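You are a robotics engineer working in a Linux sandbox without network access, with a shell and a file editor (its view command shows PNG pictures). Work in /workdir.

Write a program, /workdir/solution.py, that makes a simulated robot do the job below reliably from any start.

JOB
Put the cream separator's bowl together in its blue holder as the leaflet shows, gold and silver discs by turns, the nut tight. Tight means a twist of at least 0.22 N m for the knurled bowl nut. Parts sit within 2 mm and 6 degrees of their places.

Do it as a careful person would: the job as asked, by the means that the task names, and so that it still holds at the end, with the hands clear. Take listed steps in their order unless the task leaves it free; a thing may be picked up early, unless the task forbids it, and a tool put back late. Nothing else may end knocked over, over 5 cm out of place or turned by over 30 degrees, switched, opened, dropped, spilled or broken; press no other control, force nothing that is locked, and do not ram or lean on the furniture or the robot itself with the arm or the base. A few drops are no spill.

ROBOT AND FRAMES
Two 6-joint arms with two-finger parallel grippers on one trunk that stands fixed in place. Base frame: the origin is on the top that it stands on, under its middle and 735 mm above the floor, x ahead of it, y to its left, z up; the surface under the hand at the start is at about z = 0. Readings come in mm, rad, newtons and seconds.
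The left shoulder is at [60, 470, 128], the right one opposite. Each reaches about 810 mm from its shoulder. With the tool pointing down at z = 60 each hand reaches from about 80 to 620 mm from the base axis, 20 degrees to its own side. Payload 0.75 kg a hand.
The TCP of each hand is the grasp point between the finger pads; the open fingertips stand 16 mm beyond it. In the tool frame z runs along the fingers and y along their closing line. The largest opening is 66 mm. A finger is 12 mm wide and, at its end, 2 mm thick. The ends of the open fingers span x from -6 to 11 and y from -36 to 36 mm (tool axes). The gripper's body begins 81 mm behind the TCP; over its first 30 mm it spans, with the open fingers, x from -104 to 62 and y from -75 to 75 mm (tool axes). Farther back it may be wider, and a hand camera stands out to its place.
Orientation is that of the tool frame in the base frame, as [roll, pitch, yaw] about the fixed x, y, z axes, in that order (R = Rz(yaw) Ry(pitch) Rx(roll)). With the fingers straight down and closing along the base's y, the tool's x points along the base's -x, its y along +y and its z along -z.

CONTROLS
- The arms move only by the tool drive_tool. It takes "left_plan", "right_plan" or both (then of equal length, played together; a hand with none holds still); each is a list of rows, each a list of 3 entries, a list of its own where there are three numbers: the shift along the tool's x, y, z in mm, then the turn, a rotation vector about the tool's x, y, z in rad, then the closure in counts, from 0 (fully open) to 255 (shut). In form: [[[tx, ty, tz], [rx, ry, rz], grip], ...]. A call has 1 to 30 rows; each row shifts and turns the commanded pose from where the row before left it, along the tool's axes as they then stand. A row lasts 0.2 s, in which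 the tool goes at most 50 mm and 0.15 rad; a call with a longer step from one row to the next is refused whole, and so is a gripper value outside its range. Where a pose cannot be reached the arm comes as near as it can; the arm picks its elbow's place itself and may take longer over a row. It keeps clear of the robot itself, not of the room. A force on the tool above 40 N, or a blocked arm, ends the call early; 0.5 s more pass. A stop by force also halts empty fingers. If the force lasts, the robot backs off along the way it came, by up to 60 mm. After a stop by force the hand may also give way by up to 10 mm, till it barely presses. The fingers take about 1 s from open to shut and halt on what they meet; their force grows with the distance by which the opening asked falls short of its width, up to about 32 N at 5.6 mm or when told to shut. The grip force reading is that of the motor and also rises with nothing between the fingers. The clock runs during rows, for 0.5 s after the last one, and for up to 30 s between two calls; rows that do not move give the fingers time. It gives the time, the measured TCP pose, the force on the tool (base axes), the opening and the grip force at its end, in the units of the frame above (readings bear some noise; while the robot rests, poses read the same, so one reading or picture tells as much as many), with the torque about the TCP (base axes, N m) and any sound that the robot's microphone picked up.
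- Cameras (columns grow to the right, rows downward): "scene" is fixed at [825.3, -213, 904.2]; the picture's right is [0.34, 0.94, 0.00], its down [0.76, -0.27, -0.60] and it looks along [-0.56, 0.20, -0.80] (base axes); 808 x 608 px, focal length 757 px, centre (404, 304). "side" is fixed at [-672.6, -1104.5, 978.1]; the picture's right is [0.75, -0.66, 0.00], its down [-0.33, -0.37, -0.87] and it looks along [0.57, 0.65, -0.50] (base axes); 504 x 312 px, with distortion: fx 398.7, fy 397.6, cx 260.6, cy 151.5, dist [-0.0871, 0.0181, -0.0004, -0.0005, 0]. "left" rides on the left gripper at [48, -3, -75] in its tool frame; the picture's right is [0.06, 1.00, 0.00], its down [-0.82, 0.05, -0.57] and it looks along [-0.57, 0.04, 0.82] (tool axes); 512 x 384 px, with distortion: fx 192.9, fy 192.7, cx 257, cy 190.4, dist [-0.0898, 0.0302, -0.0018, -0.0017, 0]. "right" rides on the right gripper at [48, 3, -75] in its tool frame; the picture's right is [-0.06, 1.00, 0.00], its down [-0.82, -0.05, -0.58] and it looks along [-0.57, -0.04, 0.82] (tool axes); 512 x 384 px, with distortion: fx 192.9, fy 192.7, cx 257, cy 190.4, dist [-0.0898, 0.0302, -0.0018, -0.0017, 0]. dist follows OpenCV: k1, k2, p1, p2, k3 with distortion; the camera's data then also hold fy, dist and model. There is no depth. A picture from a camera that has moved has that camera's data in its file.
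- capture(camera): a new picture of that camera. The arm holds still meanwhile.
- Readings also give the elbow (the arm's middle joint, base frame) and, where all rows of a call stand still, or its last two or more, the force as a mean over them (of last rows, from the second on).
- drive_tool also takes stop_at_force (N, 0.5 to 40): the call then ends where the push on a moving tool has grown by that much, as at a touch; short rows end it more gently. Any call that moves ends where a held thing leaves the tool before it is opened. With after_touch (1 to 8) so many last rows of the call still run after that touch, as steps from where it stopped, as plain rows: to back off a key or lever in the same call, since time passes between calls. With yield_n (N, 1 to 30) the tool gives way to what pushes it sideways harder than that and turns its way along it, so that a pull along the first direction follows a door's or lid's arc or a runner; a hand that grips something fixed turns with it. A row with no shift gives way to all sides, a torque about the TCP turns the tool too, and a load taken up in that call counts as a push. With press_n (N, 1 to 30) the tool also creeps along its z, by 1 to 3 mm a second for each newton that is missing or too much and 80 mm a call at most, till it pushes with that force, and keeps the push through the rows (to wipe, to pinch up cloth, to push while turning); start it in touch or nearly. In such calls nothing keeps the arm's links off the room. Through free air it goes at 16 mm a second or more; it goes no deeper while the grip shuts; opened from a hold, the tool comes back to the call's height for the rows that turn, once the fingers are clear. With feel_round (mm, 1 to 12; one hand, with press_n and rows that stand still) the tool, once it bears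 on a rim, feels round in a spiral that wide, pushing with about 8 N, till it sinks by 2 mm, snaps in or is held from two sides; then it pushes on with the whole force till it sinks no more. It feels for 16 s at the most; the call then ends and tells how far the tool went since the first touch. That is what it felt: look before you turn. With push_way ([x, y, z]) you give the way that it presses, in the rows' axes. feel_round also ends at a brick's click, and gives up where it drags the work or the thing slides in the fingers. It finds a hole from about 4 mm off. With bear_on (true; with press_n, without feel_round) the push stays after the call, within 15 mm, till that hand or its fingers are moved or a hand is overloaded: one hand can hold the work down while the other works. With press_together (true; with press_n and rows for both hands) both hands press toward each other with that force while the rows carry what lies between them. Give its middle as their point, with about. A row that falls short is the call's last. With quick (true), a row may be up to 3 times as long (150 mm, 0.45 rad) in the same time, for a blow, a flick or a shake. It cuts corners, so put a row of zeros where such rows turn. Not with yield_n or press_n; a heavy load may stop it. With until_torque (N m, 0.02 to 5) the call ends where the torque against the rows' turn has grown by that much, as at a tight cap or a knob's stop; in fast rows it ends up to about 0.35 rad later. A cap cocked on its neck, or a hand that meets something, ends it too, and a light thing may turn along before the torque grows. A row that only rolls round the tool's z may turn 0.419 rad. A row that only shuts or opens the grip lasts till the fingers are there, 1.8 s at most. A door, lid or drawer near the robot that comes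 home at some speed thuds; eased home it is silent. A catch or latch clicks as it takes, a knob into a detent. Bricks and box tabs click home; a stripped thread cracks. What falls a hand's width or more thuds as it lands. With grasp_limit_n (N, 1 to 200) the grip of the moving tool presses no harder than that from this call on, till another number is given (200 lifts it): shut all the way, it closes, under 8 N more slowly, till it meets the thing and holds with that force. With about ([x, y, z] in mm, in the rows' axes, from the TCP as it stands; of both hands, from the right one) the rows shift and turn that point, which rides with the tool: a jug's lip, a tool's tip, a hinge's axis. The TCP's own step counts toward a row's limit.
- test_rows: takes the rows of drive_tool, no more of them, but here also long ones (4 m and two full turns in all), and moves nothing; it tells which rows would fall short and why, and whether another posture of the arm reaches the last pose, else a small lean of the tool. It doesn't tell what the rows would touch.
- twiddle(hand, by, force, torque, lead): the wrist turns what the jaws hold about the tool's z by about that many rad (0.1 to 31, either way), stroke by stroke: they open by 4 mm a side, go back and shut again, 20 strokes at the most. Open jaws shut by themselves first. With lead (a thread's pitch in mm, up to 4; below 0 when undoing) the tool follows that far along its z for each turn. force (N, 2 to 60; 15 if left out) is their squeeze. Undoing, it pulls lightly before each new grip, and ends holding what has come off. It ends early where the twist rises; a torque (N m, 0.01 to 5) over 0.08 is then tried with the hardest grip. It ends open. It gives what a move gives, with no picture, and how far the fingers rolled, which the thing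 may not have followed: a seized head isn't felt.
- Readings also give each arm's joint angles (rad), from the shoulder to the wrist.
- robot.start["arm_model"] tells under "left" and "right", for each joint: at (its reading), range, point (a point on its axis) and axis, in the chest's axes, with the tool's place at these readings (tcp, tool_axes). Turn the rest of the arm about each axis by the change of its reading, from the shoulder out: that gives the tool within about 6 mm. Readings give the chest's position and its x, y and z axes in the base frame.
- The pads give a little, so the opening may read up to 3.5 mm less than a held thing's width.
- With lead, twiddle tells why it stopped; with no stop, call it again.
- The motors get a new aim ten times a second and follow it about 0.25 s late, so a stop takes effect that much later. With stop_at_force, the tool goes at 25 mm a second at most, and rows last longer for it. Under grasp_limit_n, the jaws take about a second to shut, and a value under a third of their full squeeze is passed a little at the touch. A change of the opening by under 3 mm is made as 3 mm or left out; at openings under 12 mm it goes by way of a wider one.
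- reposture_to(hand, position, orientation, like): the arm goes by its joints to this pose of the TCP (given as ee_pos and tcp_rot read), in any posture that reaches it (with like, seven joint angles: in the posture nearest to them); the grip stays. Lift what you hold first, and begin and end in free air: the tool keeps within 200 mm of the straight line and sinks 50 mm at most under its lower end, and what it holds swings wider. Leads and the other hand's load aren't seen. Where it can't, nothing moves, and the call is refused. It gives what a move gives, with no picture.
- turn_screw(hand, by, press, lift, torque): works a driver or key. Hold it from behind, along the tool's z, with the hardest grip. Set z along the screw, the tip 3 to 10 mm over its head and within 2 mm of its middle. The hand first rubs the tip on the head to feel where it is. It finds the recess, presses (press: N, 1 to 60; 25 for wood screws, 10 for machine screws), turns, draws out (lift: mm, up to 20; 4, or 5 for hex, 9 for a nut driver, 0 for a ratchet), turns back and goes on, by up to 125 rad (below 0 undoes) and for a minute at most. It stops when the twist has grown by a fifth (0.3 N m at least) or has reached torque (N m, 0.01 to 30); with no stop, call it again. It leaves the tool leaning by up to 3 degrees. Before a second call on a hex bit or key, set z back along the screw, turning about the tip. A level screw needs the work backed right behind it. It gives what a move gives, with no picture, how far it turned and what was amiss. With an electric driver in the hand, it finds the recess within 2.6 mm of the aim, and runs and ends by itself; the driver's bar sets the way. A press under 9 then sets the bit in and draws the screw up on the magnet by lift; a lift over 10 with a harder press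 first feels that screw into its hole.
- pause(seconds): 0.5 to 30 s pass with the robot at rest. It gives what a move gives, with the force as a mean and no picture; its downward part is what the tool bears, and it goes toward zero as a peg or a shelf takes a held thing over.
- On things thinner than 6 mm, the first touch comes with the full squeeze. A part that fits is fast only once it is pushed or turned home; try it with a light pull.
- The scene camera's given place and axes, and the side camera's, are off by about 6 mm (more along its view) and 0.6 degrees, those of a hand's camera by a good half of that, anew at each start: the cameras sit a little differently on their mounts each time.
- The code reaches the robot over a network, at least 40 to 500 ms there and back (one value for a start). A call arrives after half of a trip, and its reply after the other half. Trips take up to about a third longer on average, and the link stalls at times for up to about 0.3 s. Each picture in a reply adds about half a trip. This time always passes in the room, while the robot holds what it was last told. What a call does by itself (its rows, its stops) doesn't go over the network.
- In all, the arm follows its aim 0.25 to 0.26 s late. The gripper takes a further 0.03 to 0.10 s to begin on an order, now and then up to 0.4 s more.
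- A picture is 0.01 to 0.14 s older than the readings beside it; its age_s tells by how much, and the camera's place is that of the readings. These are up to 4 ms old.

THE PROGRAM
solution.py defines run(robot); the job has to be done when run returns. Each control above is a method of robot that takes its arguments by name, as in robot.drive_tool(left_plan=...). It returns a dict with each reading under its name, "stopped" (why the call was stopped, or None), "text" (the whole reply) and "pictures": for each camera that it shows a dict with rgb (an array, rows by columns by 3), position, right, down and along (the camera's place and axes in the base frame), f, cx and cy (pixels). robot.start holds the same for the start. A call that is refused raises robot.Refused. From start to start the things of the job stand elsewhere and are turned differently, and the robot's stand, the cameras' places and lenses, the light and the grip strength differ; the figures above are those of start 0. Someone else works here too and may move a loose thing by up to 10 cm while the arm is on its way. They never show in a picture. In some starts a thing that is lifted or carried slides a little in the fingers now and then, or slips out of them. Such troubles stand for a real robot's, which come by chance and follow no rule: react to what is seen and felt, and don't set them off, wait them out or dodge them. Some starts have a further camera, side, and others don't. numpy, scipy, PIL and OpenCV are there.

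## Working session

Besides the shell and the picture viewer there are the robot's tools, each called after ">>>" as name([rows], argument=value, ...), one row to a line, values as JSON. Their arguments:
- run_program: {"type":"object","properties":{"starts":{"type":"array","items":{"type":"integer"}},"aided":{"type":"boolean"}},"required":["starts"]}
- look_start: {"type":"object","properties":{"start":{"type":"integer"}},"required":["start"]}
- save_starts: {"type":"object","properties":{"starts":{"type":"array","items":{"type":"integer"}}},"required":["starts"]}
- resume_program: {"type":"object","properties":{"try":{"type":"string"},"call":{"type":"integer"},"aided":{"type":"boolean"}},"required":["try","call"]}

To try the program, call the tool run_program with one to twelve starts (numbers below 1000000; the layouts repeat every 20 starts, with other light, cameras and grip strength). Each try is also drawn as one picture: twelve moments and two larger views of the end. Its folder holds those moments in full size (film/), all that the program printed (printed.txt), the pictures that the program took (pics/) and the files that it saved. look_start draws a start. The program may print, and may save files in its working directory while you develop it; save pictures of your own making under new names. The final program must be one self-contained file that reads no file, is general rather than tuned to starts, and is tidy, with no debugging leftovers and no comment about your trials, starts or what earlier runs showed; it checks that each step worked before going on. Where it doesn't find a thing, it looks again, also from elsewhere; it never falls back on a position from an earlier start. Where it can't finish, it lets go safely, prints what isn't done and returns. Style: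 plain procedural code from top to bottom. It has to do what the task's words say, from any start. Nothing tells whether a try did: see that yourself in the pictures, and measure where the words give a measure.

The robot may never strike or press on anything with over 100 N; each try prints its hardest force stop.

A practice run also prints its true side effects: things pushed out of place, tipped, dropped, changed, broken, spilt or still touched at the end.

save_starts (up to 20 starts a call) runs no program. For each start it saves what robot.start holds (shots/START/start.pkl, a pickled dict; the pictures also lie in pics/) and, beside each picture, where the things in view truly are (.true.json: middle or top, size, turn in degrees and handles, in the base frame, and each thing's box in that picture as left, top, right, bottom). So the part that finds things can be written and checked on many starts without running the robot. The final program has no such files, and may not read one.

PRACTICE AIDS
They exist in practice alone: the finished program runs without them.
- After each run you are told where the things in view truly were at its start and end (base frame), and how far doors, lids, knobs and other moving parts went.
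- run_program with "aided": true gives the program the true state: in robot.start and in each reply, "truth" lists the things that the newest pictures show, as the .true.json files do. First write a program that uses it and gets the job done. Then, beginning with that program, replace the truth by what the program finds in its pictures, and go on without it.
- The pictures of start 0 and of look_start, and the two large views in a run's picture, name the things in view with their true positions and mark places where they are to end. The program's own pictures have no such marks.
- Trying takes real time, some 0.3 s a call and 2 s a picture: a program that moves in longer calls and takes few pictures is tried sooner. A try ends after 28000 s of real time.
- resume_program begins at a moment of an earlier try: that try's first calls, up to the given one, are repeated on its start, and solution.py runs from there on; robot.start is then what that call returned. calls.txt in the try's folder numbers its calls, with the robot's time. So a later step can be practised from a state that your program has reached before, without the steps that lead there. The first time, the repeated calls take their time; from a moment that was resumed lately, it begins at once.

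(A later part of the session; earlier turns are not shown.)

```bash
cd /workdir; ls; ls dev dev/parts; wc -l dev/parts/*; cat dev/parts/a_head.py
```

```text
dev
pics
runs
shots
solution.py
start0
dev:
__pycache__
an1.py
an2.py
an3.py
build.sh
cal1.pkl
cal1.py
cal2.pkl
cal2.py
core.py
drop.py
expo.py
fing.py
fing2.py
full.py
inject.py
kin1.py
lib.py
m0.png
m1.png
mont.py
nut1.py
nut2.py
nut3.py
o.sh
parts
pf.py
pf2.py
pv.py
replay.py
res.py
s.sh
t1.pkl
t1.py
t2.py
t3.py
tm.py
v.png
vis.py
w.png
wrap.py

dev/parts:
a_head.py
b_vision.py
c_motion.py
d_look.py
e_find.py
f_grip.py
g_fit.py
z_dev.py
  270 dev/parts/a_head.py
  316 dev/parts/b_vision.py
  237 dev/parts/c_motion.py
   96 dev/parts/d_look.py
  216 dev/parts/e_find.py
  318 dev/parts/f_grip.py
  347 dev/parts/g_fit.py
   23 dev/parts/z_dev.py
 1823 total
"""Puts a cream separator's bowl together in its blue holder.

Lengths are in mm. The working frame has its origin on the table top under the holder's socket and
its axes along the parts board. Each arm is calibrated against that board through its hand camera,
and each part is measured in that camera before it is gripped, in the hand, and on its seat.
"""
import cv2
import numpy as np
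from scipy.spatial.transform import Rotation

inv = np.linalg.inv
norm = np.linalg.norm
UP = np.array([0.0, 0.0, 1.0])
TOOL_DOWN = np.diag([-1.0, 1.0, -1.0])

# Half sections of the round parts, as (radius, height) from the underside round to the bore.
PROFILES = {
    "spindle": [(0, 11), (32.9, 11), (32.9, 19.1), (24.6, 19.1), (24.6, 23.4), (22.5, 25.1), (5.8, 25.1),
                (5.8, 107.5), (5, 109.2), (0, 109.2)],
    "ring": [(25, 0.7), (30, 0.7), (30, 4.7), (25, 4.7)],
    "distributor": [(6.1, 0), (24.2, 0), (24.2, 3.8), (14, 13.2), (10, 13.2), (10, 58.6), (9.1, 60.4), (6.1, 60.4)],
    "disc": [(10.3, 9), (25, 0), (25, 1.6), (15.1, 12.1), (10.3, 12.1)],
    "top disc": [(10.2, 9), (25, 0), (25, 1.9), (14.9, 12), (14.9, 26.1), (10.2, 26.1)],
    "hood": [(6.1, 0), (30.5, 0), (30.5, 48.8), (20.1, 58.5), (20.1, 74.7), (6.1, 74.7)],
    "nut": [(5.8, 0), (10, 0), (10, 4), (16.4, 4), (16.4, 17.2), (5.8, 17.2)],
}
# The corners of a profile whose circles show as clear edges, and those by which a part is sought.
CREASES = {"spindle": (1, 2, 3, 4, 8), "ring": (1, 2, 3), "distributor": (2, 4, 6, 7), "disc": (2, 3, 4),
           "top disc": (2, 3, 4, 5), "hood": (1, 2, 3, 4, 5), "nut": (3, 4, 5)}
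UNDERSIDE_CREASES = {"disc": (0, 1), "top disc": (0, 1), "nut": (0, 1), "distributor": (1,)}
MARKS = {"ring": [(2, 3)], "top disc": [(2, 4, 5)], "spindle": [(2, 4)], "hood": [(4, 5)], "disc": [(2, 3, 4)],
         "distributor": [(2,), (6, 7)], "nut": [(4, 5)]}
FACES = {"ring": (2, 3), "top disc": (2, 3), "spindle": (2, 3), "hood": (4, 5), "disc": (2, 3),
         "distributor": (2, 3), "nut": (4, 5)}
NAMES = {("ring", "red"): "ring", ("top disc", "blue"): "top disc", ("spindle", "silver"): "spindle",
         ("hood", "silver"): "hood", ("disc", "gold"): "gold disc", ("disc", "silver"): "silver disc",
         ("distributor", "silver"): "distributor", ("nut", "gold"): "nut", ("nut", "silver"): "nut"}
KINDS = {name: kind for (kind, _), name in NAMES.items()}
STANDING_HEIGHTS = {"ring": (19.0,), "top disc": (26.0, 9.0), "disc": (26.0, 9.0)}
# How far from upright a part can come to lie: propped on something, on its side, or upside down.
TOPPLED_LEANS = {"spindle": (0.47, 1.87), "ring": (0.55,), "distributor": (1.81,), "disc": (0.7, 0.95, 2.65, np.pi),
                 "top disc": (0.7, 0.95, 1.97, 2.7, np.pi), "hood": (1.57, 1.94), "nut": (1.57, np.pi)}
TOPPLED, UPSIDE_DOWN, CLEAR_FIT = 0.45, 2.4, 0.68

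# How a part is held: the height on it, its width there, the place on the pads (tool x and z), the squeeze.
GRIPS = {"spindle": (72, 12, 3.5, 6, 30), "ring": (2.7, 28, 3.5, 11.5, 8), "distributor": (48, 20, 3.5, 6, 20),
         "disc": (1, 50, 3.5, 12.5, 15), "top disc": (21, 30, 3.5, 11, 20), "hood": (68, 40, 3.5, 10, 25),
         "nut": (11.5, 33, 0.0, 8.5, 25)}
UPSIDE_DOWN_GRIPS = {"top disc": GRIPS["disc"], "nut": (6.5, 33, 3.5, 12, 25)}
MOST_TILTS = {"nut": 0.01, "ring": 0.33}
# The leaflet's steps: the part, and the height of its seat over the spindle's foot.
STEPS = [("spindle", 0.0), ("ring", 19.0), ("distributor", 24.7)]
STEPS += [(("gold disc", "silver disc")[k % 2], 30.2 + 4.47 * k) for k in range(8)]
STEPS += [("top disc", 66.0), ("hood", 23.8), ("nut", 98.5)]
# Heights over the spindle's foot: where a part first comes near something, and where it meets its fit.
ENTRIES = {"spindle": (11, 11), "ring": (95, 30), "distributor": (109, 109), "disc": (100, 76.5),
           "top disc": (100, 76.5), "hood": (70, 40), "nut": (109, 109)}
MOUTHS = {"disc": 9.0, "top disc": 9.0, "hood": 69.0}
FOOT_HALF, FOOT_HEIGHT, FOOT_CHAMFER, SPINDLE_STEP = 12.0, 11.0, 1.5, 25.1
# The nut: where it meets its thread, the wrist's stroke, the fingers' place and opening, the twists in N m.
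THREAD_START, STROKE, NUT_OFFSET, NUT_RISE, NUT_CLEARANCE = 108.5, 5.3, 1.0, 2.5, 52.0
SNUG_TWIST, TIGHT_TWIST, AIMED_TWIST = 0.14, 0.22, 0.34

# The parts board, the holder on it, and the slope behind it where the leaflet stands.
BOARD_TOP, SOCKET_TOP = 9.0, 39.0
BOARD_MIDDLE, BOARD_HALF = np.array([10.0, 0.0]), np.array([150.0, 440.0])
HOLDER_OUTLINES = [(55, 70, 23.5), (52, 67, 27.2), (26.5, 26.5, 39.2), (14.4, 14.4, 39.2)]
HOLDER_BLOCKS = HOLDER_OUTLINES[:3]
# The board's pegs, rails and nests: middle, half size and top.
FIXTURES = [(-50, -310, 4, 4, 17), (80, -275, 36, 15, 19), (80, -170, 16.5, 16.5, 17)]
FIXTURES += [(x, y, 11, 11, 37) for x in (-85, 5, 95) for y in (170, 255, 340)]
LEAFLET_FOOT, LEAFLET_SLOPE, LEAFLET_HALF, TRUNK_HALF = 190.0, 0.36, 300.0, 45.0
# Where an arm looks for the holder, in the base frame: x, the distance from the middle, the heading.
FIRST_LOOKS = [(355, 170, 0.0), (330, 200, -0.6), (290, 170, 0.9), (370, 260, -0.3)]
# Where an arm looks over its side of the board: x, the distance from the middle, the heading.
SURVEYS = [[(130, 240, 0.2), (60, 330, 0.0), (0, 200, 0.0), (-70, 320, 0.0), (-120, 200, -0.1)],
           [(100, 400, 0.5), (100, 150, 0.6), (-20, 130, 1.0), (-130, 110, 0.9), (-130, 280, -1.0), (20, 330, -1.2)]]

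# Corners of a shut finger in the tool frame: both ends of its tip, its inner edge, its outer edge.
FINGER = np.array([[8.4, 0.5, 16.9], [-1.2, 0.0, 15.6], [-20.1, 5.3, -35.1], [16.1, 19.5, -23.8]])
FINGER_OUTLINE = np.array([[8.4, 0.5, 16.9], [15, 17, -19], [15, 90, -19], [-30, 90, -60], [-30, 8, -62],
                           [-1.2, 0.0, 15.6]])
# Boxes round a shut finger and round the gripper's body, each by two opposite corners.
FINGER_BOXES = np.array([[[-6, 0, 6], [11, 5, 16.5]], [[-10, 0, -8], [13, 12, 6]], [[-18, 0, -26], [17, 22, -8]],
                         [[-26, 0, -44], [25, 30, -26]], [[-30, 0, -81], [25, 42, -44]]])
BODY_BOXES = np.array([[[-104, -75, -111], [62, 75, -81]], [[-115, -80, -240], [70, 80, -111]],
                       [[35, -20, -81], [62, 20, -65]]])
FULL_OPENING, FINGERTIP, PAD_GIVE = 66.0, 16.3, 0.6

JOINTS = [0, 1, 3, 4, 5, 6]
# How far each joint trails its aim, and the least turn that is worth asking of it.
JOINT_PLAY = np.array([5.5, 10, 7, 1.5, 2, 4]) / 1000
JOINT_STILL = np.array([0.3, 0.3, 0.4, 0.8, 0.8, 3]) / 1000
TRAVEL_HEIGHT = 150.0
# What is unknown about an arm: its joints' zeros, its stand's place and its camera's place.
ARM_SPREAD = np.array([0.025, 0.012, 0.015, 0.045, 0.04, 0.045, 20, 20, 4, 0.005, 0.005, 0.04,
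                       2.5, 2.5, 4.5, 0.006, 0.006, 0.006])
SIGHT_SPREAD = np.array([0.2, 0.2, 0.2, 0.001, 0.001, 0.001])


class Failure(Exception):
    """The job cannot be finished."""


class Trouble(Failure):
    """A step has gone amiss, and may be tried again."""


# ---------------------------------------------------------------- poses

def turn(vector):
    return cv2.Rodrigues(np.asarray(vector, float))[0]


def turn_of(matrix):
    return Rotation.from_matrix(matrix).as_rotvec()


def pose(place, axes=np.eye(3)):
    result = np.eye(4)
    result[:3, :3], result[:3, 3] = axes, place
    return result


def squared(axes):
    u, _, vt = np.linalg.svd(np.asarray(axes, float))
    return u @ vt


def twist(six):
    return pose(six[:3], turn(six[3:]))


def twist_of(frame):
    return np.r_[frame[:3, 3], turn_of(frame[:3, :3])]


def carry(frame, points):
    return points @ frame[:3, :3].T + frame[:3, 3]


def lean_of(frame):
    return np.arccos(np.clip(frame[2, 2], -1, 1))


def turn_between(a, b):
    axis = np.cross(a, b)
    return turn(axis / max(norm(axis), 1e-9) * np.arctan2(norm(axis), a @ b))


def hand_axes(heading, tilt):
    """Fingers down and leaning by tilt toward the heading, the camera on the other side."""
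    return turn(heading * UP) @ turn([0, -tilt, 0]) @ TOOL_DOWN


def heading_of(hand):
    return np.arctan2(-hand[0, 1], hand[1, 1])


def raised(frame, height):
    return pose(height * UP) @ frame


def wrapped(angle, period=2 * np.pi):
    return (angle + period / 2) % period - period / 2


def slopes(function, at, step=1e-3):
    base = function(at)
    return base, np.stack([(function(at + step * e) - base) / step for e in np.eye(len(at))], -1)


# ---------------------------------------------------------------- the arms' geometry

def given_camera(pic):
    return pose(pic["position"], squared(np.array([pic["right"], pic["down"], pic["along"]]).T))


def given_tool(reply, name):
    return pose(reply[name + "_ee_pos"], Rotation.from_euler("xyz", reply[name + "_tcp_rot"]).as_matrix())


def make_arm(start, name):
    model = start["arm_model"][name]
    chest = np.array([0, 0, start["chest position"][2]])
    axes = np.array(model["axis"])[JOINTS]
    mount = inv(given_tool(start, name)) @ given_camera(start["pictures"][name])
    arm = {"name": name, "at": np.array(model["at"])[JOINTS], "range": np.array(model["range"])[JOINTS],
           "axis": axes / norm(axes, axis=1)[:, None], "point": np.array(model["point"])[JOINTS] + chest,
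           "home": pose(model["tcp"] + chest, squared(np.array(model["tool_axes"]).T)),
           "mount": mount, "mount_errors": [], "lens": mount, "stand": np.eye(4), "shift": np.eye(4),
           "errors": np.zeros(len(ARM_SPREAD)), "doubt": np.eye(len(ARM_SPREAD)), "sights": [],
           "q": np.array(model["at"])[JOINTS], "lag": np.zeros(6), "play": JOINT_PLAY.copy(),
           "grip": 0, "held": None}
    take_readings(arm, start)
    return arm


def forward(arm, q):
    """The tool's pose as the robot reckons it, and how it changes with each joint."""
    frame, axes, points = np.eye(4), [], []
    for axis, point, angle in zip(arm["axis"], arm["point"], q - arm["at"]):
        axes.append(frame[:3, :3] @ axis)
        points.append(carry(frame, point))
        swing = turn(axis * angle)
        frame = frame @ pose(point - swing @ point, swing)
    frame = frame @ arm["home"]
    return frame, np.vstack([np.cross(axes, frame[:3, 3] - np.array(points)).T, np.array(axes).T])


def inverse(arm, goal, q):
    weights = np.array([1, 1, 1, 200, 200, 200.0])
    for _ in range(40):
        frame, jacobian = forward(arm, q)
        miss = weights * np.r_[goal[:3, 3] - frame[:3, 3], turn_of(goal[:3, :3] @ frame[:3, :3].T)]
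        if norm(miss) < 0.005:
            return q
        jacobian = jacobian * weights[:, None]
        step = np.linalg.solve(jacobian.T @ jacobian + np.eye(6), jacobian.T @ miss)
        q = q + step * min(1, 0.4 / np.abs(step).max())
    return None


def take_readings(arm, reply):
    arm["read"] = given_tool(reply, arm["name"])
    arm["width"], arm["push"] = reply[arm["name"] + "_width"], reply[arm["name"] + "_ft_force"][2]
    bias = twist(np.mean(arm["mount_errors"], axis=0)) if arm["mount_errors"] else np.eye(4)
    angles = np.array(reply[arm["name"] + "_joint angles"])[JOINTS]
    refined = inverse(arm, arm["read"] @ bias, angles)
    arm["q"] = angles if refined is None else refined


def camera_at(arm, q, errors):
    e = errors * ARM_SPREAD
    return twist(e[6:12]) @ arm["stand"] @ forward(arm, q + e[:6])[0] @ arm["mount"] @ twist(e[12:])


def hand_at(arm):
    """Where the hand truly is."""
    return arm["shift"] @ camera_at(arm, arm["q"], arm["errors"]) @ inv(arm["lens"])


def joints_for(arm, hand, q):
    """The joint readings at which the hand truly has this pose, or None if it is out of reach."""
    e = arm["errors"] * ARM_SPREAD
    camera = inv(arm["shift"] @ twist(e[6:12]) @ arm["stand"]) @ hand @ arm["lens"]
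    q = inverse(arm, camera @ inv(arm["mount"] @ twist(e[12:])), q + e[:6])
    if q is None:
        return None
    q = q - e[:6]
    inside = np.all(q > arm["range"][:, 0] + 0.05) and np.all(q < arm["range"][:, 1] - 0.05)
    return q if inside and q[2] > 0.42 else None


def shoulder_of(arm):
    return carry(twist((arm["errors"] * ARM_SPREAD)[6:12]) @ arm["stand"], arm["point"][1])


def heading_to(arm, place):
    way = place[:2] - shoulder_of(arm)[:2]
    return np.arctan2(way[1], way[0])


def posture_for(arm, hand):
    """Like joints_for, from a plain posture that points at the pose."""
    heading = heading_to(arm, hand[:3, 3])
    roll = wrapped(heading_of(hand) - heading)
    sign = arm["axis"][0, 2]
    return joints_for(arm, hand, np.array([sign * heading, 0.3, 1.2, 0.0, 1.5, -sign * roll]))
```

```bash
cd /workdir; cat dev/parts/b_vision.py
```

```text
# ---------------------------------------------------------------- edges of the models

def radius_of(kind):
    return max(radius for radius, _ in PROFILES[kind])


def height_of(kind):
    return max(height for _, height in PROFILES[kind])


def line(a, b, spacing):
    a, b = np.asarray(a, float), np.asarray(b, float)
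    count = max(1, round(norm(b - a) / spacing))
    along = (np.arange(count)[:, None] + 0.5) / count
    return np.hstack([a + along * (b - a), np.tile((b - a) / norm(b - a), (count, 1))])


def circle(radius, height):
    count = int(np.clip(3 * radius, 24, 64))
    cos, sin = np.cos(np.arange(count) * 2 * np.pi / count), np.sin(np.arange(count) * 2 * np.pi / count)
    return np.c_[radius * cos, radius * sin, np.full(count, height), -sin, cos, np.zeros(count)]


def rectangle(half_x, half_y, height, spacing):
    corners = [(half_x, half_y, height), (-half_x, half_y, height), (-half_x, -half_y, height),
               (half_x, -half_y, height)]
    return np.vstack([line(corners[k - 1], corners[k], spacing) for k in range(4)])


def carry_edges(frame, edges):
    """Edges are rows of a point and the direction of the edge there."""
    return np.hstack([carry(frame, edges[:, :3]), edges[:, 3:] @ frame[:3, :3].T])


def block_hides(block, points, eye):
    corner = np.array(block) - 0.05
    way = eye - points + 1e-9
    low, high = (corner * [-1, -1, 0] - points) / way, (corner - points) / way
    enter, leave = np.minimum(low, high).max(1), np.maximum(low, high).min(1)
    return (leave > enter) & (leave > 0) & (enter < 1)


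def part_hides(kind, frame, points, eye):
    profile = PROFILES[kind]
    points, eye = carry(inv(frame), points), carry(inv(frame), eye)
    length = norm(eye - points, axis=1)
    way = (eye - points) / length[:, None]
    hidden = np.zeros(len(points), bool)
    for (r0, z0), (r1, z1) in zip(profile, profile[1:] + profile[:1]):
        if z0 == z1:
            t = (z0 - points[:, 2]) / (way[:, 2] + 1e-12)
            radius = norm(points[:, :2] + t[:, None] * way[:, :2], axis=1)
            hidden |= (t > 0.3) & (t < length) & (radius > min(r0, r1)) & (radius < max(r0, r1))
        elif r0 or r1:
            slope = (r1 - r0) / (z1 - z0)
            radius, widening = r0 + slope * (points[:, 2] - z0), slope * way[:, 2]
            a = (way[:, :2] ** 2).sum(1) - widening ** 2 + 1e-12
            b = (points[:, :2] * way[:, :2]).sum(1) - radius * widening
            square = b * b - a * ((points[:, :2] ** 2).sum(1) - radius ** 2)
            for sign in (-1, 1):
                t = (sign * np.sqrt(np.maximum(square, 0)) - b) / a
                z = points[:, 2] + t * way[:, 2]
                hidden |= (square > 0) & (t > 0.3) & (t < length) & (z > min(z0, z1)) & (z < max(z0, z1))
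    return hidden


def part_edges(kind, frame, eye):
    """The circles and outlines of a part that an eye sees, in the part's own frame."""
    profile = PROFILES[kind]
    x, y, z = carry(inv(frame), eye)
    edges = [circle(*profile[k]) for k in CREASES[kind] + (UNDERSIDE_CREASES.get(kind, ()) if z < 0 else ())]
    for (r0, z0), (r1, z1) in zip(profile, profile[1:]):
        cos = (r0 + (r1 - r0) * (z - z0) / (z1 - z0)) / max(np.hypot(x, y), 1e-6) if z1 - z0 > 4 else 1
        if abs(cos) < 1:
            for angle in np.arctan2(y, x) + np.arccos(cos) * np.array([-1, 1]):
                out = np.array([np.cos(angle), np.sin(angle), 0])
                edges.append(line(r0 * out + z0 * UP, r1 * out + z1 * UP, 2.5))
    edges = np.vstack(edges)
    return edges[~part_hides(kind, np.eye(4), edges[:, :3], np.array([x, y, z]))]


def unhidden(edges, frame, eye, things):
    """Leaves out the edges that lie behind the holder or behind one of the things."""
    points = carry(frame, edges[:, :3])
    hidden = np.zeros(len(points), bool)
    for block in HOLDER_BLOCKS:
        hidden |= block_hides(block, points, eye)
    rays = (points - eye) / norm(points - eye, axis=1)[:, None]
    for kind, place in things:
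        radius, height = radius_of(kind), height_of(kind)
        near = norm(np.cross(carry(place, height / 2 * UP) - eye, rays), axis=1) < np.hypot(radius, height / 2)
        if near.any():
            hidden[near] |= part_hides(kind, place, points[near], eye)
    return edges[~hidden]


def board_edges(eye, things):
    edges = [rectangle(*outline, 3.0) for outline in HOLDER_OUTLINES]
    edges.append(rectangle(*BOARD_HALF, BOARD_TOP, 8.0) + np.r_[BOARD_MIDDLE, 0, 0, 0, 0])
    return unhidden(np.vstack(edges), np.eye(4), eye, things)


def finger_points(points, width, side):
    return (points + [0, width / 2, 0]) * [1, side, 1]


def finger_edges(width):
    edges = []
    for side in (-1, 1):
        a, b, c, d = finger_points(FINGER, width, side)
        edges += [line(0.85 * a + 0.15 * b, 0.15 * a + 0.85 * b, 0.9), line(0.97 * b + 0.03 * c, c, 2.0),
                  line(0.94 * a + 0.06 * d, d, 1.8)]
    return np.vstack(edges)


# ---------------------------------------------------------------- fitting models to pictures

def project(pic, points):
    depth = np.maximum(points[..., 2], 1.0)
    x, y = np.clip(points[..., 0] / depth, -4, 4), np.clip(points[..., 1] / depth, -4, 4)
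    k1, k2, p1, p2, k3 = map(float, pic.get("dist", np.zeros(5)))
    r2 = x * x + y * y
    scale = 1 + r2 * (k1 + r2 * (k2 + r2 * k3))
    return np.stack([pic["f"] * (x * scale + 2 * p1 * x * y + p2 * (r2 + 2 * x * x)) + pic["cx"],
                     pic.get("fy", pic["f"]) * (y * scale + p1 * (r2 + 2 * y * y) + 2 * p2 * x * y) + pic["cy"]], -1)


def on_plane(pic, pixels, height):
    """Where the rays through these pixels meet a level plane."""
    lens = np.array([[pic["f"], 0, pic["cx"]], [0, pic.get("fy", pic["f"]), pic["cy"]], [0, 0, 1]])
    flat = cv2.undistortPoints(np.array(pixels, float).reshape(-1, 1, 2), lens,
                               np.array(pic.get("dist", np.zeros(5)), float)).reshape(-1, 2)
    rays = np.c_[flat, np.ones(len(flat))] @ pic["pose"][:3, :3].T
    eye = pic["pose"][:3, 3]
    return eye + rays * ((height - eye[2]) / np.minimum(rays[:, 2:], -1e-3))


def in_picture(pic, points, directions):
    """Pixels and edge normals of points in the camera's frame, and whether each can be seen."""
    pixels = project(pic, points)
    along = project(pic, points + 0.1 * directions) - pixels
    along /= norm(along, axis=-1, keepdims=True) + 1e-12
    rows, columns = pic["clear"].shape
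    clear = pic["clear"][np.clip(pixels[..., 1] + 0.5, 0, rows - 1).astype(int),
                         np.clip(pixels[..., 0] + 0.5, 0, columns - 1).astype(int)]
    return pixels, np.stack([-along[..., 1], along[..., 0]], -1), clear & (points[..., 2] > 10)


def prepare(pic, frame, outlines=()):
    """A picture with its camera's pose, ready for fitting; outlines are pixels to be left out."""
    covered = np.zeros(pic["rgb"].shape[:2], np.uint8)
    for outline in outlines:
        cv2.fillPoly(covered, [np.clip(outline, -4000, 4000).round().astype(np.int32)], 1)
    covered[[0, -1]] = covered[:, [0, -1]] = 1
    tones = 0.5 * pic["rgb"].astype(np.float32) + 45 * np.log(pic["rgb"].astype(np.float32) + 30)
    return dict(pic, pose=frame, clear=cv2.dilate(covered, np.ones((7, 7), np.uint8)) == 0,
                tones=cv2.GaussianBlur(tones, (0, 0), 0.7), maps={})


def red_only(pic):
    """The picture with no edges but those of red things."""
    red, green, blue = np.moveaxis(pic["rgb"].astype(np.float32), 2, 0)
    redness = cv2.GaussianBlur(np.maximum(0.9 * red - np.maximum(green, blue), 0), (0, 0), 0.7)
    return dict(pic, tones=np.dstack([redness, 0 * red, 0 * red]), maps={})


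def sample(image, pixels):
    grid = pixels.reshape(len(pixels), -1, 2).astype(np.float32)
    values = cv2.remap(image, grid[..., 0], grid[..., 1], cv2.INTER_CUBIC, borderMode=cv2.BORDER_REPLICATE)
    return values.reshape(pixels.shape[:-1] + (3,))


def edge_maps(pic, blur):
    """How clearly each pixel lies on an edge, in hundredths, for each of eight directions of the normal."""
    if blur not in pic["maps"]:
        smooth = cv2.GaussianBlur(pic["tones"], (0, 0), 0.8)
        gx, gy = cv2.Sobel(smooth, cv2.CV_32F, 1, 0) / 8, cv2.Sobel(smooth, cv2.CV_32F, 0, 1) / 8
        normals = np.float32([(np.cos(k * np.pi / 8), np.sin(k * np.pi / 8)) for k in range(8)])
        slope = [norm(gx * cos + gy * sin, axis=2) for cos, sin in normals]
        maps = (cv2.GaussianBlur(np.clip((slope[k] - slope[k - 4]) / 7, -0.6, 1), (0, 0), blur) for k in range(8))
        pic["maps"][blur] = np.stack([np.round(100 * one).astype(np.int8) for one in maps])
    return pic["maps"][blur]


def shifted(frame, shifts):
    frames = np.tile(frame, (len(shifts), 1, 1))
    frames[:, :3, 3] += shifts
    return frames


def scan(pic, edges, frames, blur):
    """For each of these poses of the edges: their summed match with the picture, and how many are in view."""
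    maps, edges = edge_maps(pic, blur), edges.astype(np.float32)
    totals, counts = [], []
    for chunk in np.array_split(frames, 1 + len(frames) * len(edges) // 30000):
        chunk = (inv(pic["pose"]) @ chunk).astype(np.float32)
        axes = chunk[:, :3, :3].transpose(0, 2, 1)
        pixels, normals, clear = in_picture(pic, edges[:, :3] @ axes + chunk[:, None, :3, 3], edges[:, 3:] @ axes)
        sector = np.round(np.arctan2(normals[..., 1], normals[..., 0]) * 8 / np.pi).astype(int) % 8
        cell = np.where(clear[..., None], pixels + 0.5, 0).astype(int)
        totals.append((maps[sector, cell[..., 1], cell[..., 0]] * clear).sum(1) / 100)
        counts.append(clear.sum(1))
    return np.concatenate(totals), np.concatenate(counts)


def nearest_edges(pic, pixels, normals, reach):
    """How far along each normal the picture has an edge, and how clear that edge is."""
    steps = np.arange(-reach - 1, reach + 1.01, 0.5)
    rays = pixels[:, None] + steps[:, None] * normals[:, None]
    tones = sum(sample(pic["tones"], rays + side * normals[:, None, ::-1] * [1, -1]) for side in (-1, 0, 1)) / 3
    slope, steps = norm(tones[:, 2:] - tones[:, :-2], axis=2), steps[1:-1]
    peak = (slope[:, 1:-1] >= slope[:, :-2]) & (slope[:, 1:-1] > slope[:, 2:])
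    merit = peak * np.minimum(slope[:, 1:-1], 20) * np.exp(-(steps[1:-1] / reach) ** 2)
    best, rows = merit.argmax(1) + 1, np.arange(len(pixels))
    before, top, after = slope[rows, best - 1], slope[rows, best], slope[rows, best + 1]
    offset = steps[best] + np.clip(0.25 * (before - after) / np.minimum(before - 2 * top + after, -1e-6), -0.5, 0.5)
    return offset, np.clip((top - 3) / 8, 0, 1) * peak.any(1)


def fit(pics, edges_seen, placed, start, reaches=(4, 3, 2, 2, 1.5, 1.5)):
    """Fits the pose placed(u) of a model to pictures; u is expected to be about 0 +- 1.

    Gives u, the information that the pictures hold about it, the share of the model's edges in view
    that were found, and their number.
    """
    u = np.array(start, float)
    for reach in reaches:
        frame, rows, offsets, trust = placed(u), [], [], []
        for pic in pics:
            edges = edges_seen(frame, pic["pose"][:3, 3])
            view = inv(pic["pose"])
            pixels, normals, clear = in_picture(pic, *np.hsplit(carry_edges(view @ frame, edges), 2))
            if clear.any():
                points, normals = edges[clear, :3], normals[clear]
                offset, clarity = nearest_edges(pic, pixels[clear], normals, reach)
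                rows.append(slopes(lambda v: (project(pic, carry(view @ placed(v), points)) * normals).sum(1), u)[1])
                offsets.append(offset)
                trust.append(clarity)
        if not rows:
            return u, np.zeros((len(u), len(u))), 0.0, 0
        rows, offsets, trust, step = np.vstack(rows), np.concatenate(offsets), np.concatenate(trust), 0 * u
        for _ in range(5):
            weights = trust / (1 + ((offsets - rows @ step) / (0.25 * reach)) ** 2) / (0.5 * reach) ** 2
            information = rows.T @ (weights[:, None] * rows)
            step = np.linalg.solve(information + np.eye(len(u)), rows.T @ (weights * offsets) - u)
        u = u + step
    return u, information, np.mean(trust * (np.abs(offsets - rows @ step) < 0.8)), len(offsets)


def grid(*axes):
    return np.stack(np.meshgrid(*axes, indexing="ij"), -1).reshape(-1, len(axes))


def span(half, step):
    count = int(half / step)
    return step * np.arange(-count, count + 1)


# ---------------------------------------------------------------- calibration

def locate_fingers(arm, pics):
    """Finds where the hand camera sits relative to the fingers, which it has in view."""
    pics = [prepare(pic, np.eye(4)) for pic in pics]
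    edges, spread = finger_edges(arm["width"]), ARM_SPREAD[12:]
    shifts = grid(span(8, 1), span(8, 1), span(14, 2))
    best = shifts[np.argmax(sum(scan(pic, edges, shifted(inv(arm["mount"]), -shifts), 1.0)[0] for pic in pics))]
    u, _, support, _ = fit(pics, lambda frame, eye: edges, lambda v: inv(arm["mount"] @ twist(v * spread)),
                           np.r_[best, 0, 0, 0] / spread)
    if support < 0.6:
        raise Trouble(f"the {arm['name']} fingers were not found in their camera")
    arm["lens"] = arm["mount"] @ twist(u * spread)


def calibrate(arm):
    """Fits the arm's errors to all the camera poses that were measured on the board."""
    errors = arm["errors"]
    for _ in range(3 if len(arm["sights"]) < 6 else 1):
        information, pull = np.eye(len(errors)), -errors
        for q, camera, root in arm["sights"]:
            miss, rows = slopes(lambda e: root @ twist_of(inv(camera) @ camera_at(arm, q, e)), errors)
            weight = 1 / (1 + miss @ miss / 30)
            information, pull = information + weight * rows.T @ rows, pull - weight * rows.T @ miss
        errors = errors + np.linalg.solve(information, pull)
    arm["errors"], arm["doubt"] = errors, inv(information)


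def find_camera(arm, pic, things):
    """Measures the camera's pose on the board and the holder. Gives None if they do not show well."""
    guess = pic["pose"]
    _, rows = slopes(lambda e: twist_of(inv(guess) @ camera_at(arm, arm["q"], e)), arm["errors"])
    root = np.linalg.cholesky(rows @ arm["doubt"] @ rows.T + np.diag(2 * SIGHT_SPREAD) ** 2)
    edges = board_edges(guess[:3, 3], things)

    def placed(u):
        return guess @ inv(twist(root @ u)) @ inv(guess)

    starts, reaches = [np.zeros(6)], (3, 2, 1.5, 1.5)
    if norm(root[:3]) + 200 * norm(root[3:]) > 4:
        steps = span(1.5 * norm(root[:3]) + 10, 3)
        shifts = grid(steps, steps, [0.0])
        tries = []
        for u in np.random.default_rng(0).normal(size=(24, 6)):
            totals, counts = scan(pic, edges[::4], shifted(placed(u), shifts), 2.0)
            scores = totals / (counts + 20)
            moved = pose(shifts[scores.argmax()]) @ placed(u)
            tries.append((scores.max(), np.linalg.solve(root, twist_of(inv(guess) @ inv(moved) @ guess))))
        starts = [u for _, u in sorted(tries, key=lambda t: -t[0])[:4]]
        reaches = (8, 6, 4, 3, 2, 2, 1.5, 1.5)
    u, information, support, count = max((fit([pic], lambda frame, eye: edges, placed, u, reaches) for u in starts),
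                                         key=lambda result: result[2])
    if support < 0.5 or count < 60:
        return None
    scatter = root @ inv(information / 4 + 1e-3 * np.eye(6)) @ root.T + np.diag(SIGHT_SPREAD) ** 2
    return guess @ twist(root @ u), np.linalg.cholesky(inv(scatter)).T, support, count
```

```bash
cd /workdir; cat dev/parts/c_motion.py dev/parts/d_look.py
```

```text
# ---------------------------------------------------------------- room for the hand

def skin(kind):
    corners = np.array(PROFILES[kind], float)
    rims = np.vstack([np.linspace(a, b, 2 + int(norm(b - a) / 8)) for a, b in zip(corners, corners[1:])])
    return np.vstack([circle(radius, height)[::2, :3] for radius, height in rims])


def things_in(cell, without=None):
    return [(part["kind"], part["frame"]) for part in cell["parts"] if part is not without]


def obstacles(cell, without=None):
    """Points on the trunk and on all that the board bears, but for one part and the fixture that it stands on."""
    points = [rectangle(*block, 6.0)[:, :3] for block in HOLDER_BLOCKS]
    trunk = cell["arms"][0]["stand"]
    points += [carry(trunk, rectangle(TRUNK_HALF, TRUNK_HALF, z, 30.0)[:, :3]) for z in range(30, 300, 40)]
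    for x, y, half_x, half_y, top in FIXTURES:
        if without is None or without["frame"][2, 3] > 30 or norm(without["frame"][:2, 3] - [x, y]) > 12:
            points.append(rectangle(half_x, half_y, top, 6.0)[:, :3] + [x, y, 0])
    return np.vstack(points + [carry(frame, skin(kind)) for kind, frame in things_in(cell, without)])


def hand_boxes(width):
    fingers = [np.sort(finger_points(FINGER_BOXES, width, side), axis=1) for side in (-1, 1)]
    return np.vstack(fingers + [BODY_BOXES])


def hand_corners(hand, width):
    return carry(hand, np.vstack([grid(*box.T) for box in hand_boxes(width)]))


def floor_under(points):
    return np.where(np.all(np.abs(points[..., :2] - BOARD_MIDDLE) < BOARD_HALF, axis=-1), BOARD_TOP, 0.0)


def floor_gap(points):
    return (points[:, 2] - floor_under(points)).min()


def room_for(hand, width, points):
    """How far the hand at this pose is from the points and from the leaflet."""
    boxes, points = hand_boxes(width)[:, :, None], carry(inv(hand), points)
    gaps = np.maximum(np.maximum(boxes[:, 0] - points, points - boxes[:, 1]), 0)
    x, y, z = hand_corners(hand, width).T
    to_leaflet = np.maximum(LEAFLET_FOOT + LEAFLET_SLOPE * z - x, np.abs(y) - LEAFLET_HALF)
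    return min(norm(gaps, axis=2).min(), to_leaflet.min())


# ---------------------------------------------------------------- moving

def play(cell, arm, rows, **options):
    """Runs rows, and sees that they ran as meant and that the hand still has its load. Gives the last reply."""
    for first in range(0, len(rows), 30):
        reply = cell["robot"].drive_tool(**{arm["name"] + "_plan": rows[first:first + 30]}, **options)
        take_readings(arm, reply)
        if reply["stopped"]:
            take_readings(arm, cell["robot"].pause(seconds=1.5))
            arm["lag"] = np.zeros(6)
        part = arm["held"]
        if part and arm["width"] < 0.72 * part["grip"][1]:
            part["frame"], arm["held"] = hand_at(arm) @ part["in hand"], None
            raise forget(cell, part, "is not in the hand")
        if reply["stopped"] and not ("until_torque" in options and "torque" in reply["stopped"]):
            raise Trouble(f"the {arm['name']} hand was stopped")
    return reply


def drive(cell, arm, path, pace):
    """Moves through these joint angles, leading each joint by the play that its friction gives it."""
    lag, aims = arm["lag"], [arm["q"] + arm["lag"]]
    for before, after in zip([arm["q"]] + path, path):
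        lag = np.where(np.abs(after - before) > JOINT_STILL, np.sign(after - before) * arm["play"], lag)
        aims.append(after + lag)
    frames = [forward(arm, q)[0] for q in aims]
    steps = np.array([twist_of(inv(a) @ b) for a, b in zip(frames, frames[1:])])
    lengths = np.r_[0, np.cumsum(np.maximum(norm(steps[:, :3], axis=1) / pace, norm(steps[:, 3:], axis=1) / 0.13))]
    count = int(np.ceil(lengths[-1] + min(2, lengths[-1]) + 1e-6))
    shares = np.minimum(np.minimum(np.arange(count, 0, -1), np.arange(1, count + 1)), 3)
    marks = np.r_[0, np.cumsum(shares)] / shares.sum() * lengths[-1]
    frames = [forward(arm, q)[0] for q in np.array([np.interp(marks, lengths, q) for q in np.transpose(aims)]).T]
    steps = [twist_of(inv(a) @ b).tolist() for a, b in zip(frames, frames[1:])]
    rows = [[step[:3], step[3:], arm["grip"]] for step in steps + [[0.0] * 6]]
    play(cell, arm, rows)
    arm["lag"] = np.clip(aims[-1] - arm["q"], -arm["play"], arm["play"])


def ease(cell, arm, shift, pace=4.0):
    """Shifts the hand without turning it, which the arm does more smoothly. Learns the first joint's play."""
    q, lag, play_now = arm["q"], arm["lag"], arm["play"][0]
    goal = joints_for(arm, pose(shift) @ hand_at(arm), q)
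    if goal is None:
        raise Trouble(f"the {arm['name']} hand cannot reach its goal")
    swing = goal[0] - q[0]
    lead = np.sign(swing) * play_now - lag[0] if abs(swing) > 2 * JOINT_STILL[0] else 0.0
    step = carry(inv(forward(arm, q)[0]), forward(arm, goal + lead * np.eye(6)[0])[0][:3, 3])
    aim = inverse(arm, forward(arm, q + lag)[0] @ pose(step), q)
    count = 1 + int(norm(step) / pace)
    rows = [[(step / count).tolist(), [0, 0, 0], arm["grip"]]] * count + [[[0, 0, 0], [0, 0, 0], arm["grip"]]]
    if aim is None:
        raise Trouble(f"the {arm['name']} hand cannot reach its goal")
    play(cell, arm, rows)
    arm["lag"] = aim - arm["q"]
    behind, moved = np.sign(swing) * arm["lag"][0], np.sign(swing) * (arm["q"][0] - q[0])
    if lead and (moved > 0.001 or behind > play_now):
        if abs(lead) > play_now:
            arm["play"][0] = np.clip(play_now + 0.4 * (behind - play_now), 0.002, 0.01)
        arm["lag"][0] = np.sign(swing) * arm["play"][0]
    arm["lag"][0] = np.clip(arm["lag"][0], -arm["play"][0], arm["play"][0])


def drop_if_stuck(arm, shift):
    """How far a shift lowers the hand if the shoulder, having to turn back for it, stays where it is."""
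    jacobian = forward(arm, arm["q"])[1]
    change = np.linalg.lstsq(jacobian, np.r_[shift, 0, 0, 0], rcond=None)[0]
    change[1] *= change[1] * arm["lag"][1] > 0
    return -jacobian[2] @ change


def sink(cell, arm, way_to_goal, up=UP, stride=3.0, slack=0.2):
    """Comes down a line in short steps and steers as it goes, till it is there or something holds the hand up.

    The arm's joints keep turning one way all the while, so their friction does not throw the hand aside.
    """
    gains, least_push = [], arm["push"]
    while len(gains) < 60:
        way, before = way_to_goal(), hand_at(arm)[:3, 3]
        depth = -way @ up
        if depth < 0.7:
            return
        step, aside = min(depth, stride), way + depth * up
        aside *= 0.8 * max(0, 1 - slack / (norm(aside) + 1e-9))
        outward = turn(heading_to(arm, before) * UP) @ [1.0, 0, 0]
        excess = aside @ outward - np.clip(aside @ outward, -0.5 * step, 0.35 * step)
        shift = aside - excess * outward - step * up
        share = max(0.5, min(1, min(depth + 0.7, 1.5 * stride) / max(drop_if_stuck(arm, shift), 1e-6)))
        ease(cell, arm, share * shift, 2.0)
        gains.append((share * step, (before - hand_at(arm)[:3, 3]) @ up))
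        asked, made = np.sum(gains[-6:], axis=0)
        least_push = min(least_push, arm["push"])
        bears = arm["push"] > least_push + 10 and gains[-1][1] < 0.4 * gains[-1][0]
        note("   .", way_to_goal(), arm["push"] - least_push, share)
        if bears or asked - made > 10 or (len(gains) > 5 and made < 0.5):
            return


def straight(arm, start, goal, q):
    """Joint angles along a straight line, the hand turning the way that its wrist allows."""
    rolls = [wrapped(heading_of(end) - heading_to(arm, end[:3, 3])) for end in (start, goal)]
    first, last = [heading_to(arm, end[:3, 3]) + roll for end, roll in zip((start, goal), rolls)]
    lean = turn(-first * UP) @ start[:3, :3]
    change = turn_of(lean.T @ turn(-last * UP) @ goal[:3, :3])
    count = 1 + int(max(norm(goal[:3, 3] - start[:3, 3]) / 8, abs(last - first) / 0.05, norm(change) / 0.05))
    path = []
    for t in np.arange(1, count + 1) / count:
        axes = turn((first + t * (last - first)) * UP) @ lean @ turn(t * change)
        q = joints_for(arm, pose(start[:3, 3] + t * (goal[:3, 3] - start[:3, 3]), axes), q)
        if q is None:
            return None
        path.append(q)
    return path


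def path_through(arm, frames):
    path = [arm["q"]]
    for start, goal in zip([hand_at(arm)] + frames, frames):
        piece = straight(arm, start, goal, path[-1])
        if piece is None:
            return None
        path += piece
    return path[1:]


def move(cell, arm, goal, pace=20.0):
    path = path_through(arm, [goal])
    if path is None:
        raise Trouble(f"the {arm['name']} hand cannot reach its goal")
    drive(cell, arm, path, pace)


def lowest_point(arm, hand):
    points = [hand_corners(hand, arm["width"])]
    if arm["held"]:
        points.append(carry(hand @ arm["held"]["in hand"], skin(arm["held"]["kind"])))
    return np.vstack(points)[:, 2].min()


def within_reach(arm, hand):
    """The pose itself, or else the nearest one toward the shoulder that the arm reaches."""
    inward = turn(heading_to(arm, hand[:3, 3]) * UP) @ [-1.0, 0, 0]
    for back in range(0, 200, 10):
        if posture_for(arm, raised(pose(back * inward) @ hand, 4)) is not None:
            return pose(back * inward) @ hand
    return hand


def above(arm, hand):
    """The pose over this one from which the hand and its load pass over everything."""
    return within_reach(arm, raised(hand, max(0, TRAVEL_HEIGHT - lowest_point(arm, hand))))


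def route(arm, goal):
    """The joint angles up, across and down to the goal, or None if there is no such way."""
    corners = [above(arm, hand_at(arm)), above(arm, goal), goal]
    return path_through(arm, corners) or path_through(arm, [corners[0], above(arm, rest_pose(arm))] + corners[1:])


def travel(cell, arm, goal):
    path = route(arm, goal)
    if path is None:
        raise Trouble(f"the {arm['name']} hand has no way to its goal")
    drive(cell, arm, path, 28.0 if arm["held"] else 45.0)


def rest_pose(arm):
    shoulder = shoulder_of(arm)
    place = np.array([shoulder[0] + 230, shoulder[1] - np.sign(shoulder[1]) * 60, 220])
    return pose(place, hand_axes(heading_to(arm, place), 0.0))


def rest(cell, arm):
    if norm(hand_at(arm)[:3, 3] - rest_pose(arm)[:3, 3]) > 30:
        travel(cell, arm, rest_pose(arm))


def open_to(cell, arm, width, **options):
    """Moves the fingers. The joints are slackened first, or the fingers' shake would let them slip on."""
    q, lag = arm["q"], arm["lag"]
    change = -0.7 * np.r_[lag[:3], 0, -lag[1] - lag[2], 0]
    step = carry(inv(forward(arm, q + lag)[0]), forward(arm, q + lag + change)[0][:3, 3])
    rows = [[(step / 2).tolist(), [0, 0, 0], arm["grip"]]] * 2 + [[[0, 0, 0], [0, 0, 0], arm["grip"]]]
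    arm["grip"] = int(np.clip(round(255 * (1 - width / FULL_OPENING)), 0, 255))
    play(cell, arm, rows + [[[0, 0, 0], [0, 0, 0], arm["grip"]]] * 3, **options)
    arm["lag"] = np.clip(lag + change + q - arm["q"], -arm["play"], arm["play"])
    note("  shake", forward(arm, arm["q"])[0][:3, 3] - forward(arm, q)[0][:3, 3], lag[:3] * 1000, arm["width"])


# ---------------------------------------------------------------- looking

def view_of(arm, shot):
    """A hand camera's picture, with the camera where the arm's calibration puts it."""
    tool = given_camera(shot) @ inv(arm["mount"])
    arm["mount_errors"].append(twist_of(inv(arm["read"]) @ tool))
    arm["q"] = inverse(arm, tool, arm["q"])
    outlines = [project(shot, carry(inv(arm["lens"]), finger_points(FINGER_OUTLINE, arm["width"], side)))
                for side in (-1, 1)]
    return prepare(shot, camera_at(arm, arm["q"], arm["errors"]), outlines)


def take_bearing(cell, arm, pic):
    """Corrects the picture's pose, and the arm's calibration, by the board and the holder in it."""
    if arm["held"]:
        arm["held"]["frame"] = pic["pose"] @ inv(arm["lens"]) @ arm["held"]["in hand"]
    found = find_camera(arm, pic, things_in(cell))
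    arm["shift"] = np.eye(4)
    if found:
        pic["pose"] = found[0]
        if not arm["held"] and len(arm["sights"]) < 24:
            arm["sights"].append((arm["q"], found[0], found[1]))
            calibrate(arm)
        arm["shift"] = pic["pose"] @ inv(camera_at(arm, arm["q"], arm["errors"]))
    return found is not None


def capture(cell, arm):
    return cell["robot"].capture(camera=arm["name"])["pictures"][arm["name"]]


def look(cell, arm):
    pic = view_of(arm, capture(cell, arm))
    take_bearing(cell, arm, pic)
    return dict(pic, q=arm["q"])


def blue_patches(shot):
    """The middles of blue patches that may be the holder, in the base frame, for several degrees of blueness."""
    red, green, blue = np.moveaxis(cv2.GaussianBlur(shot["rgb"].astype(np.float32), (0, 0), 1.5) + 10, 2, 0)
    middles = []
    for excess in (0.3, 0.15, 0.5, 0.07, 0.03):
        mask = (blue > (1 + excess) * red) & (blue > (1 + excess / 3) * green)
        count, labels = cv2.connectedComponents(mask.astype(np.uint8))
        for label in np.flatnonzero(np.bincount(labels.ravel(), minlength=count)[1:] > 300) + 1:
            points = on_plane(dict(shot, pose=given_camera(shot)), np.argwhere(labels == label)[:, ::-1], 25.0)
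            middle, size, _ = cv2.minAreaRect(points[:, :2].astype(np.float32))
            is_new = all(norm(np.subtract(middle, other[:2])) > 6 for other in middles)
            if 70 < min(size) and max(size) < 220 and norm(middle) < 520 and is_new:
                middles.append(np.r_[middle, 0])
    return middles


def find_holder(cell, arm):
    """Ties the arm to the working frame. Gives False if the holder is not in view."""
    shot = capture(cell, arm)
    for middle in blue_patches(shot):
        arm["stand"] = pose(-middle)
        if take_bearing(cell, arm, view_of(arm, shot)):
            return True
    arm["stand"] = np.eye(4)
    return False


def get_bearings(cell, arm):
    """Finds the fingers and the holder in the arm's camera."""
    locate_fingers(arm, [cell["robot"].start["pictures"][arm["name"]]])
    side = np.sign(arm["point"][1, 1])
    for x, y, heading in FIRST_LOOKS:
        posture = posture_for(arm, pose([x, side * y, 255], hand_axes(-side * heading, 0.0)))
        drive(cell, arm, list(np.linspace(arm["q"], posture, 8)[1:]), 40.0)
        if find_holder(cell, arm):
            return
    raise Trouble(f"the holder was not found by the {arm['name']} camera")


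def study_holder(cell, arm, lift):
    """Looks at the holder from several sides, which calibrates the arm where it matters most."""
    heading, pics = heading_to(arm, np.zeros(3)), []
    for back, height, roll, tilt in [(60, 200, 0.0, 0.25), (50, 165, 0.7, 0.3), (110, 165, -0.1, 0.55),
                                     (40, 165, -0.7, 0.3)]:
        place = turn(heading * UP) @ [-back, 0, height + lift]
        travel(cell, arm, within_reach(arm, pose(place, hand_axes(heading + roll, tilt))))
        pics.append(look(cell, arm))
    return pics


def survey(cell, arm, places):
    """Pictures of the arm's side of the board from these places: x, distance from the middle, heading."""
    side, pics = np.sign(arm["point"][1, 1]), []
    for x, y, heading in places:
        travel(cell, arm, within_reach(arm, pose([x, side * y, 210], hand_axes(-side * heading, 0.0))))
        pics.append(look(cell, arm))
    return pics
```

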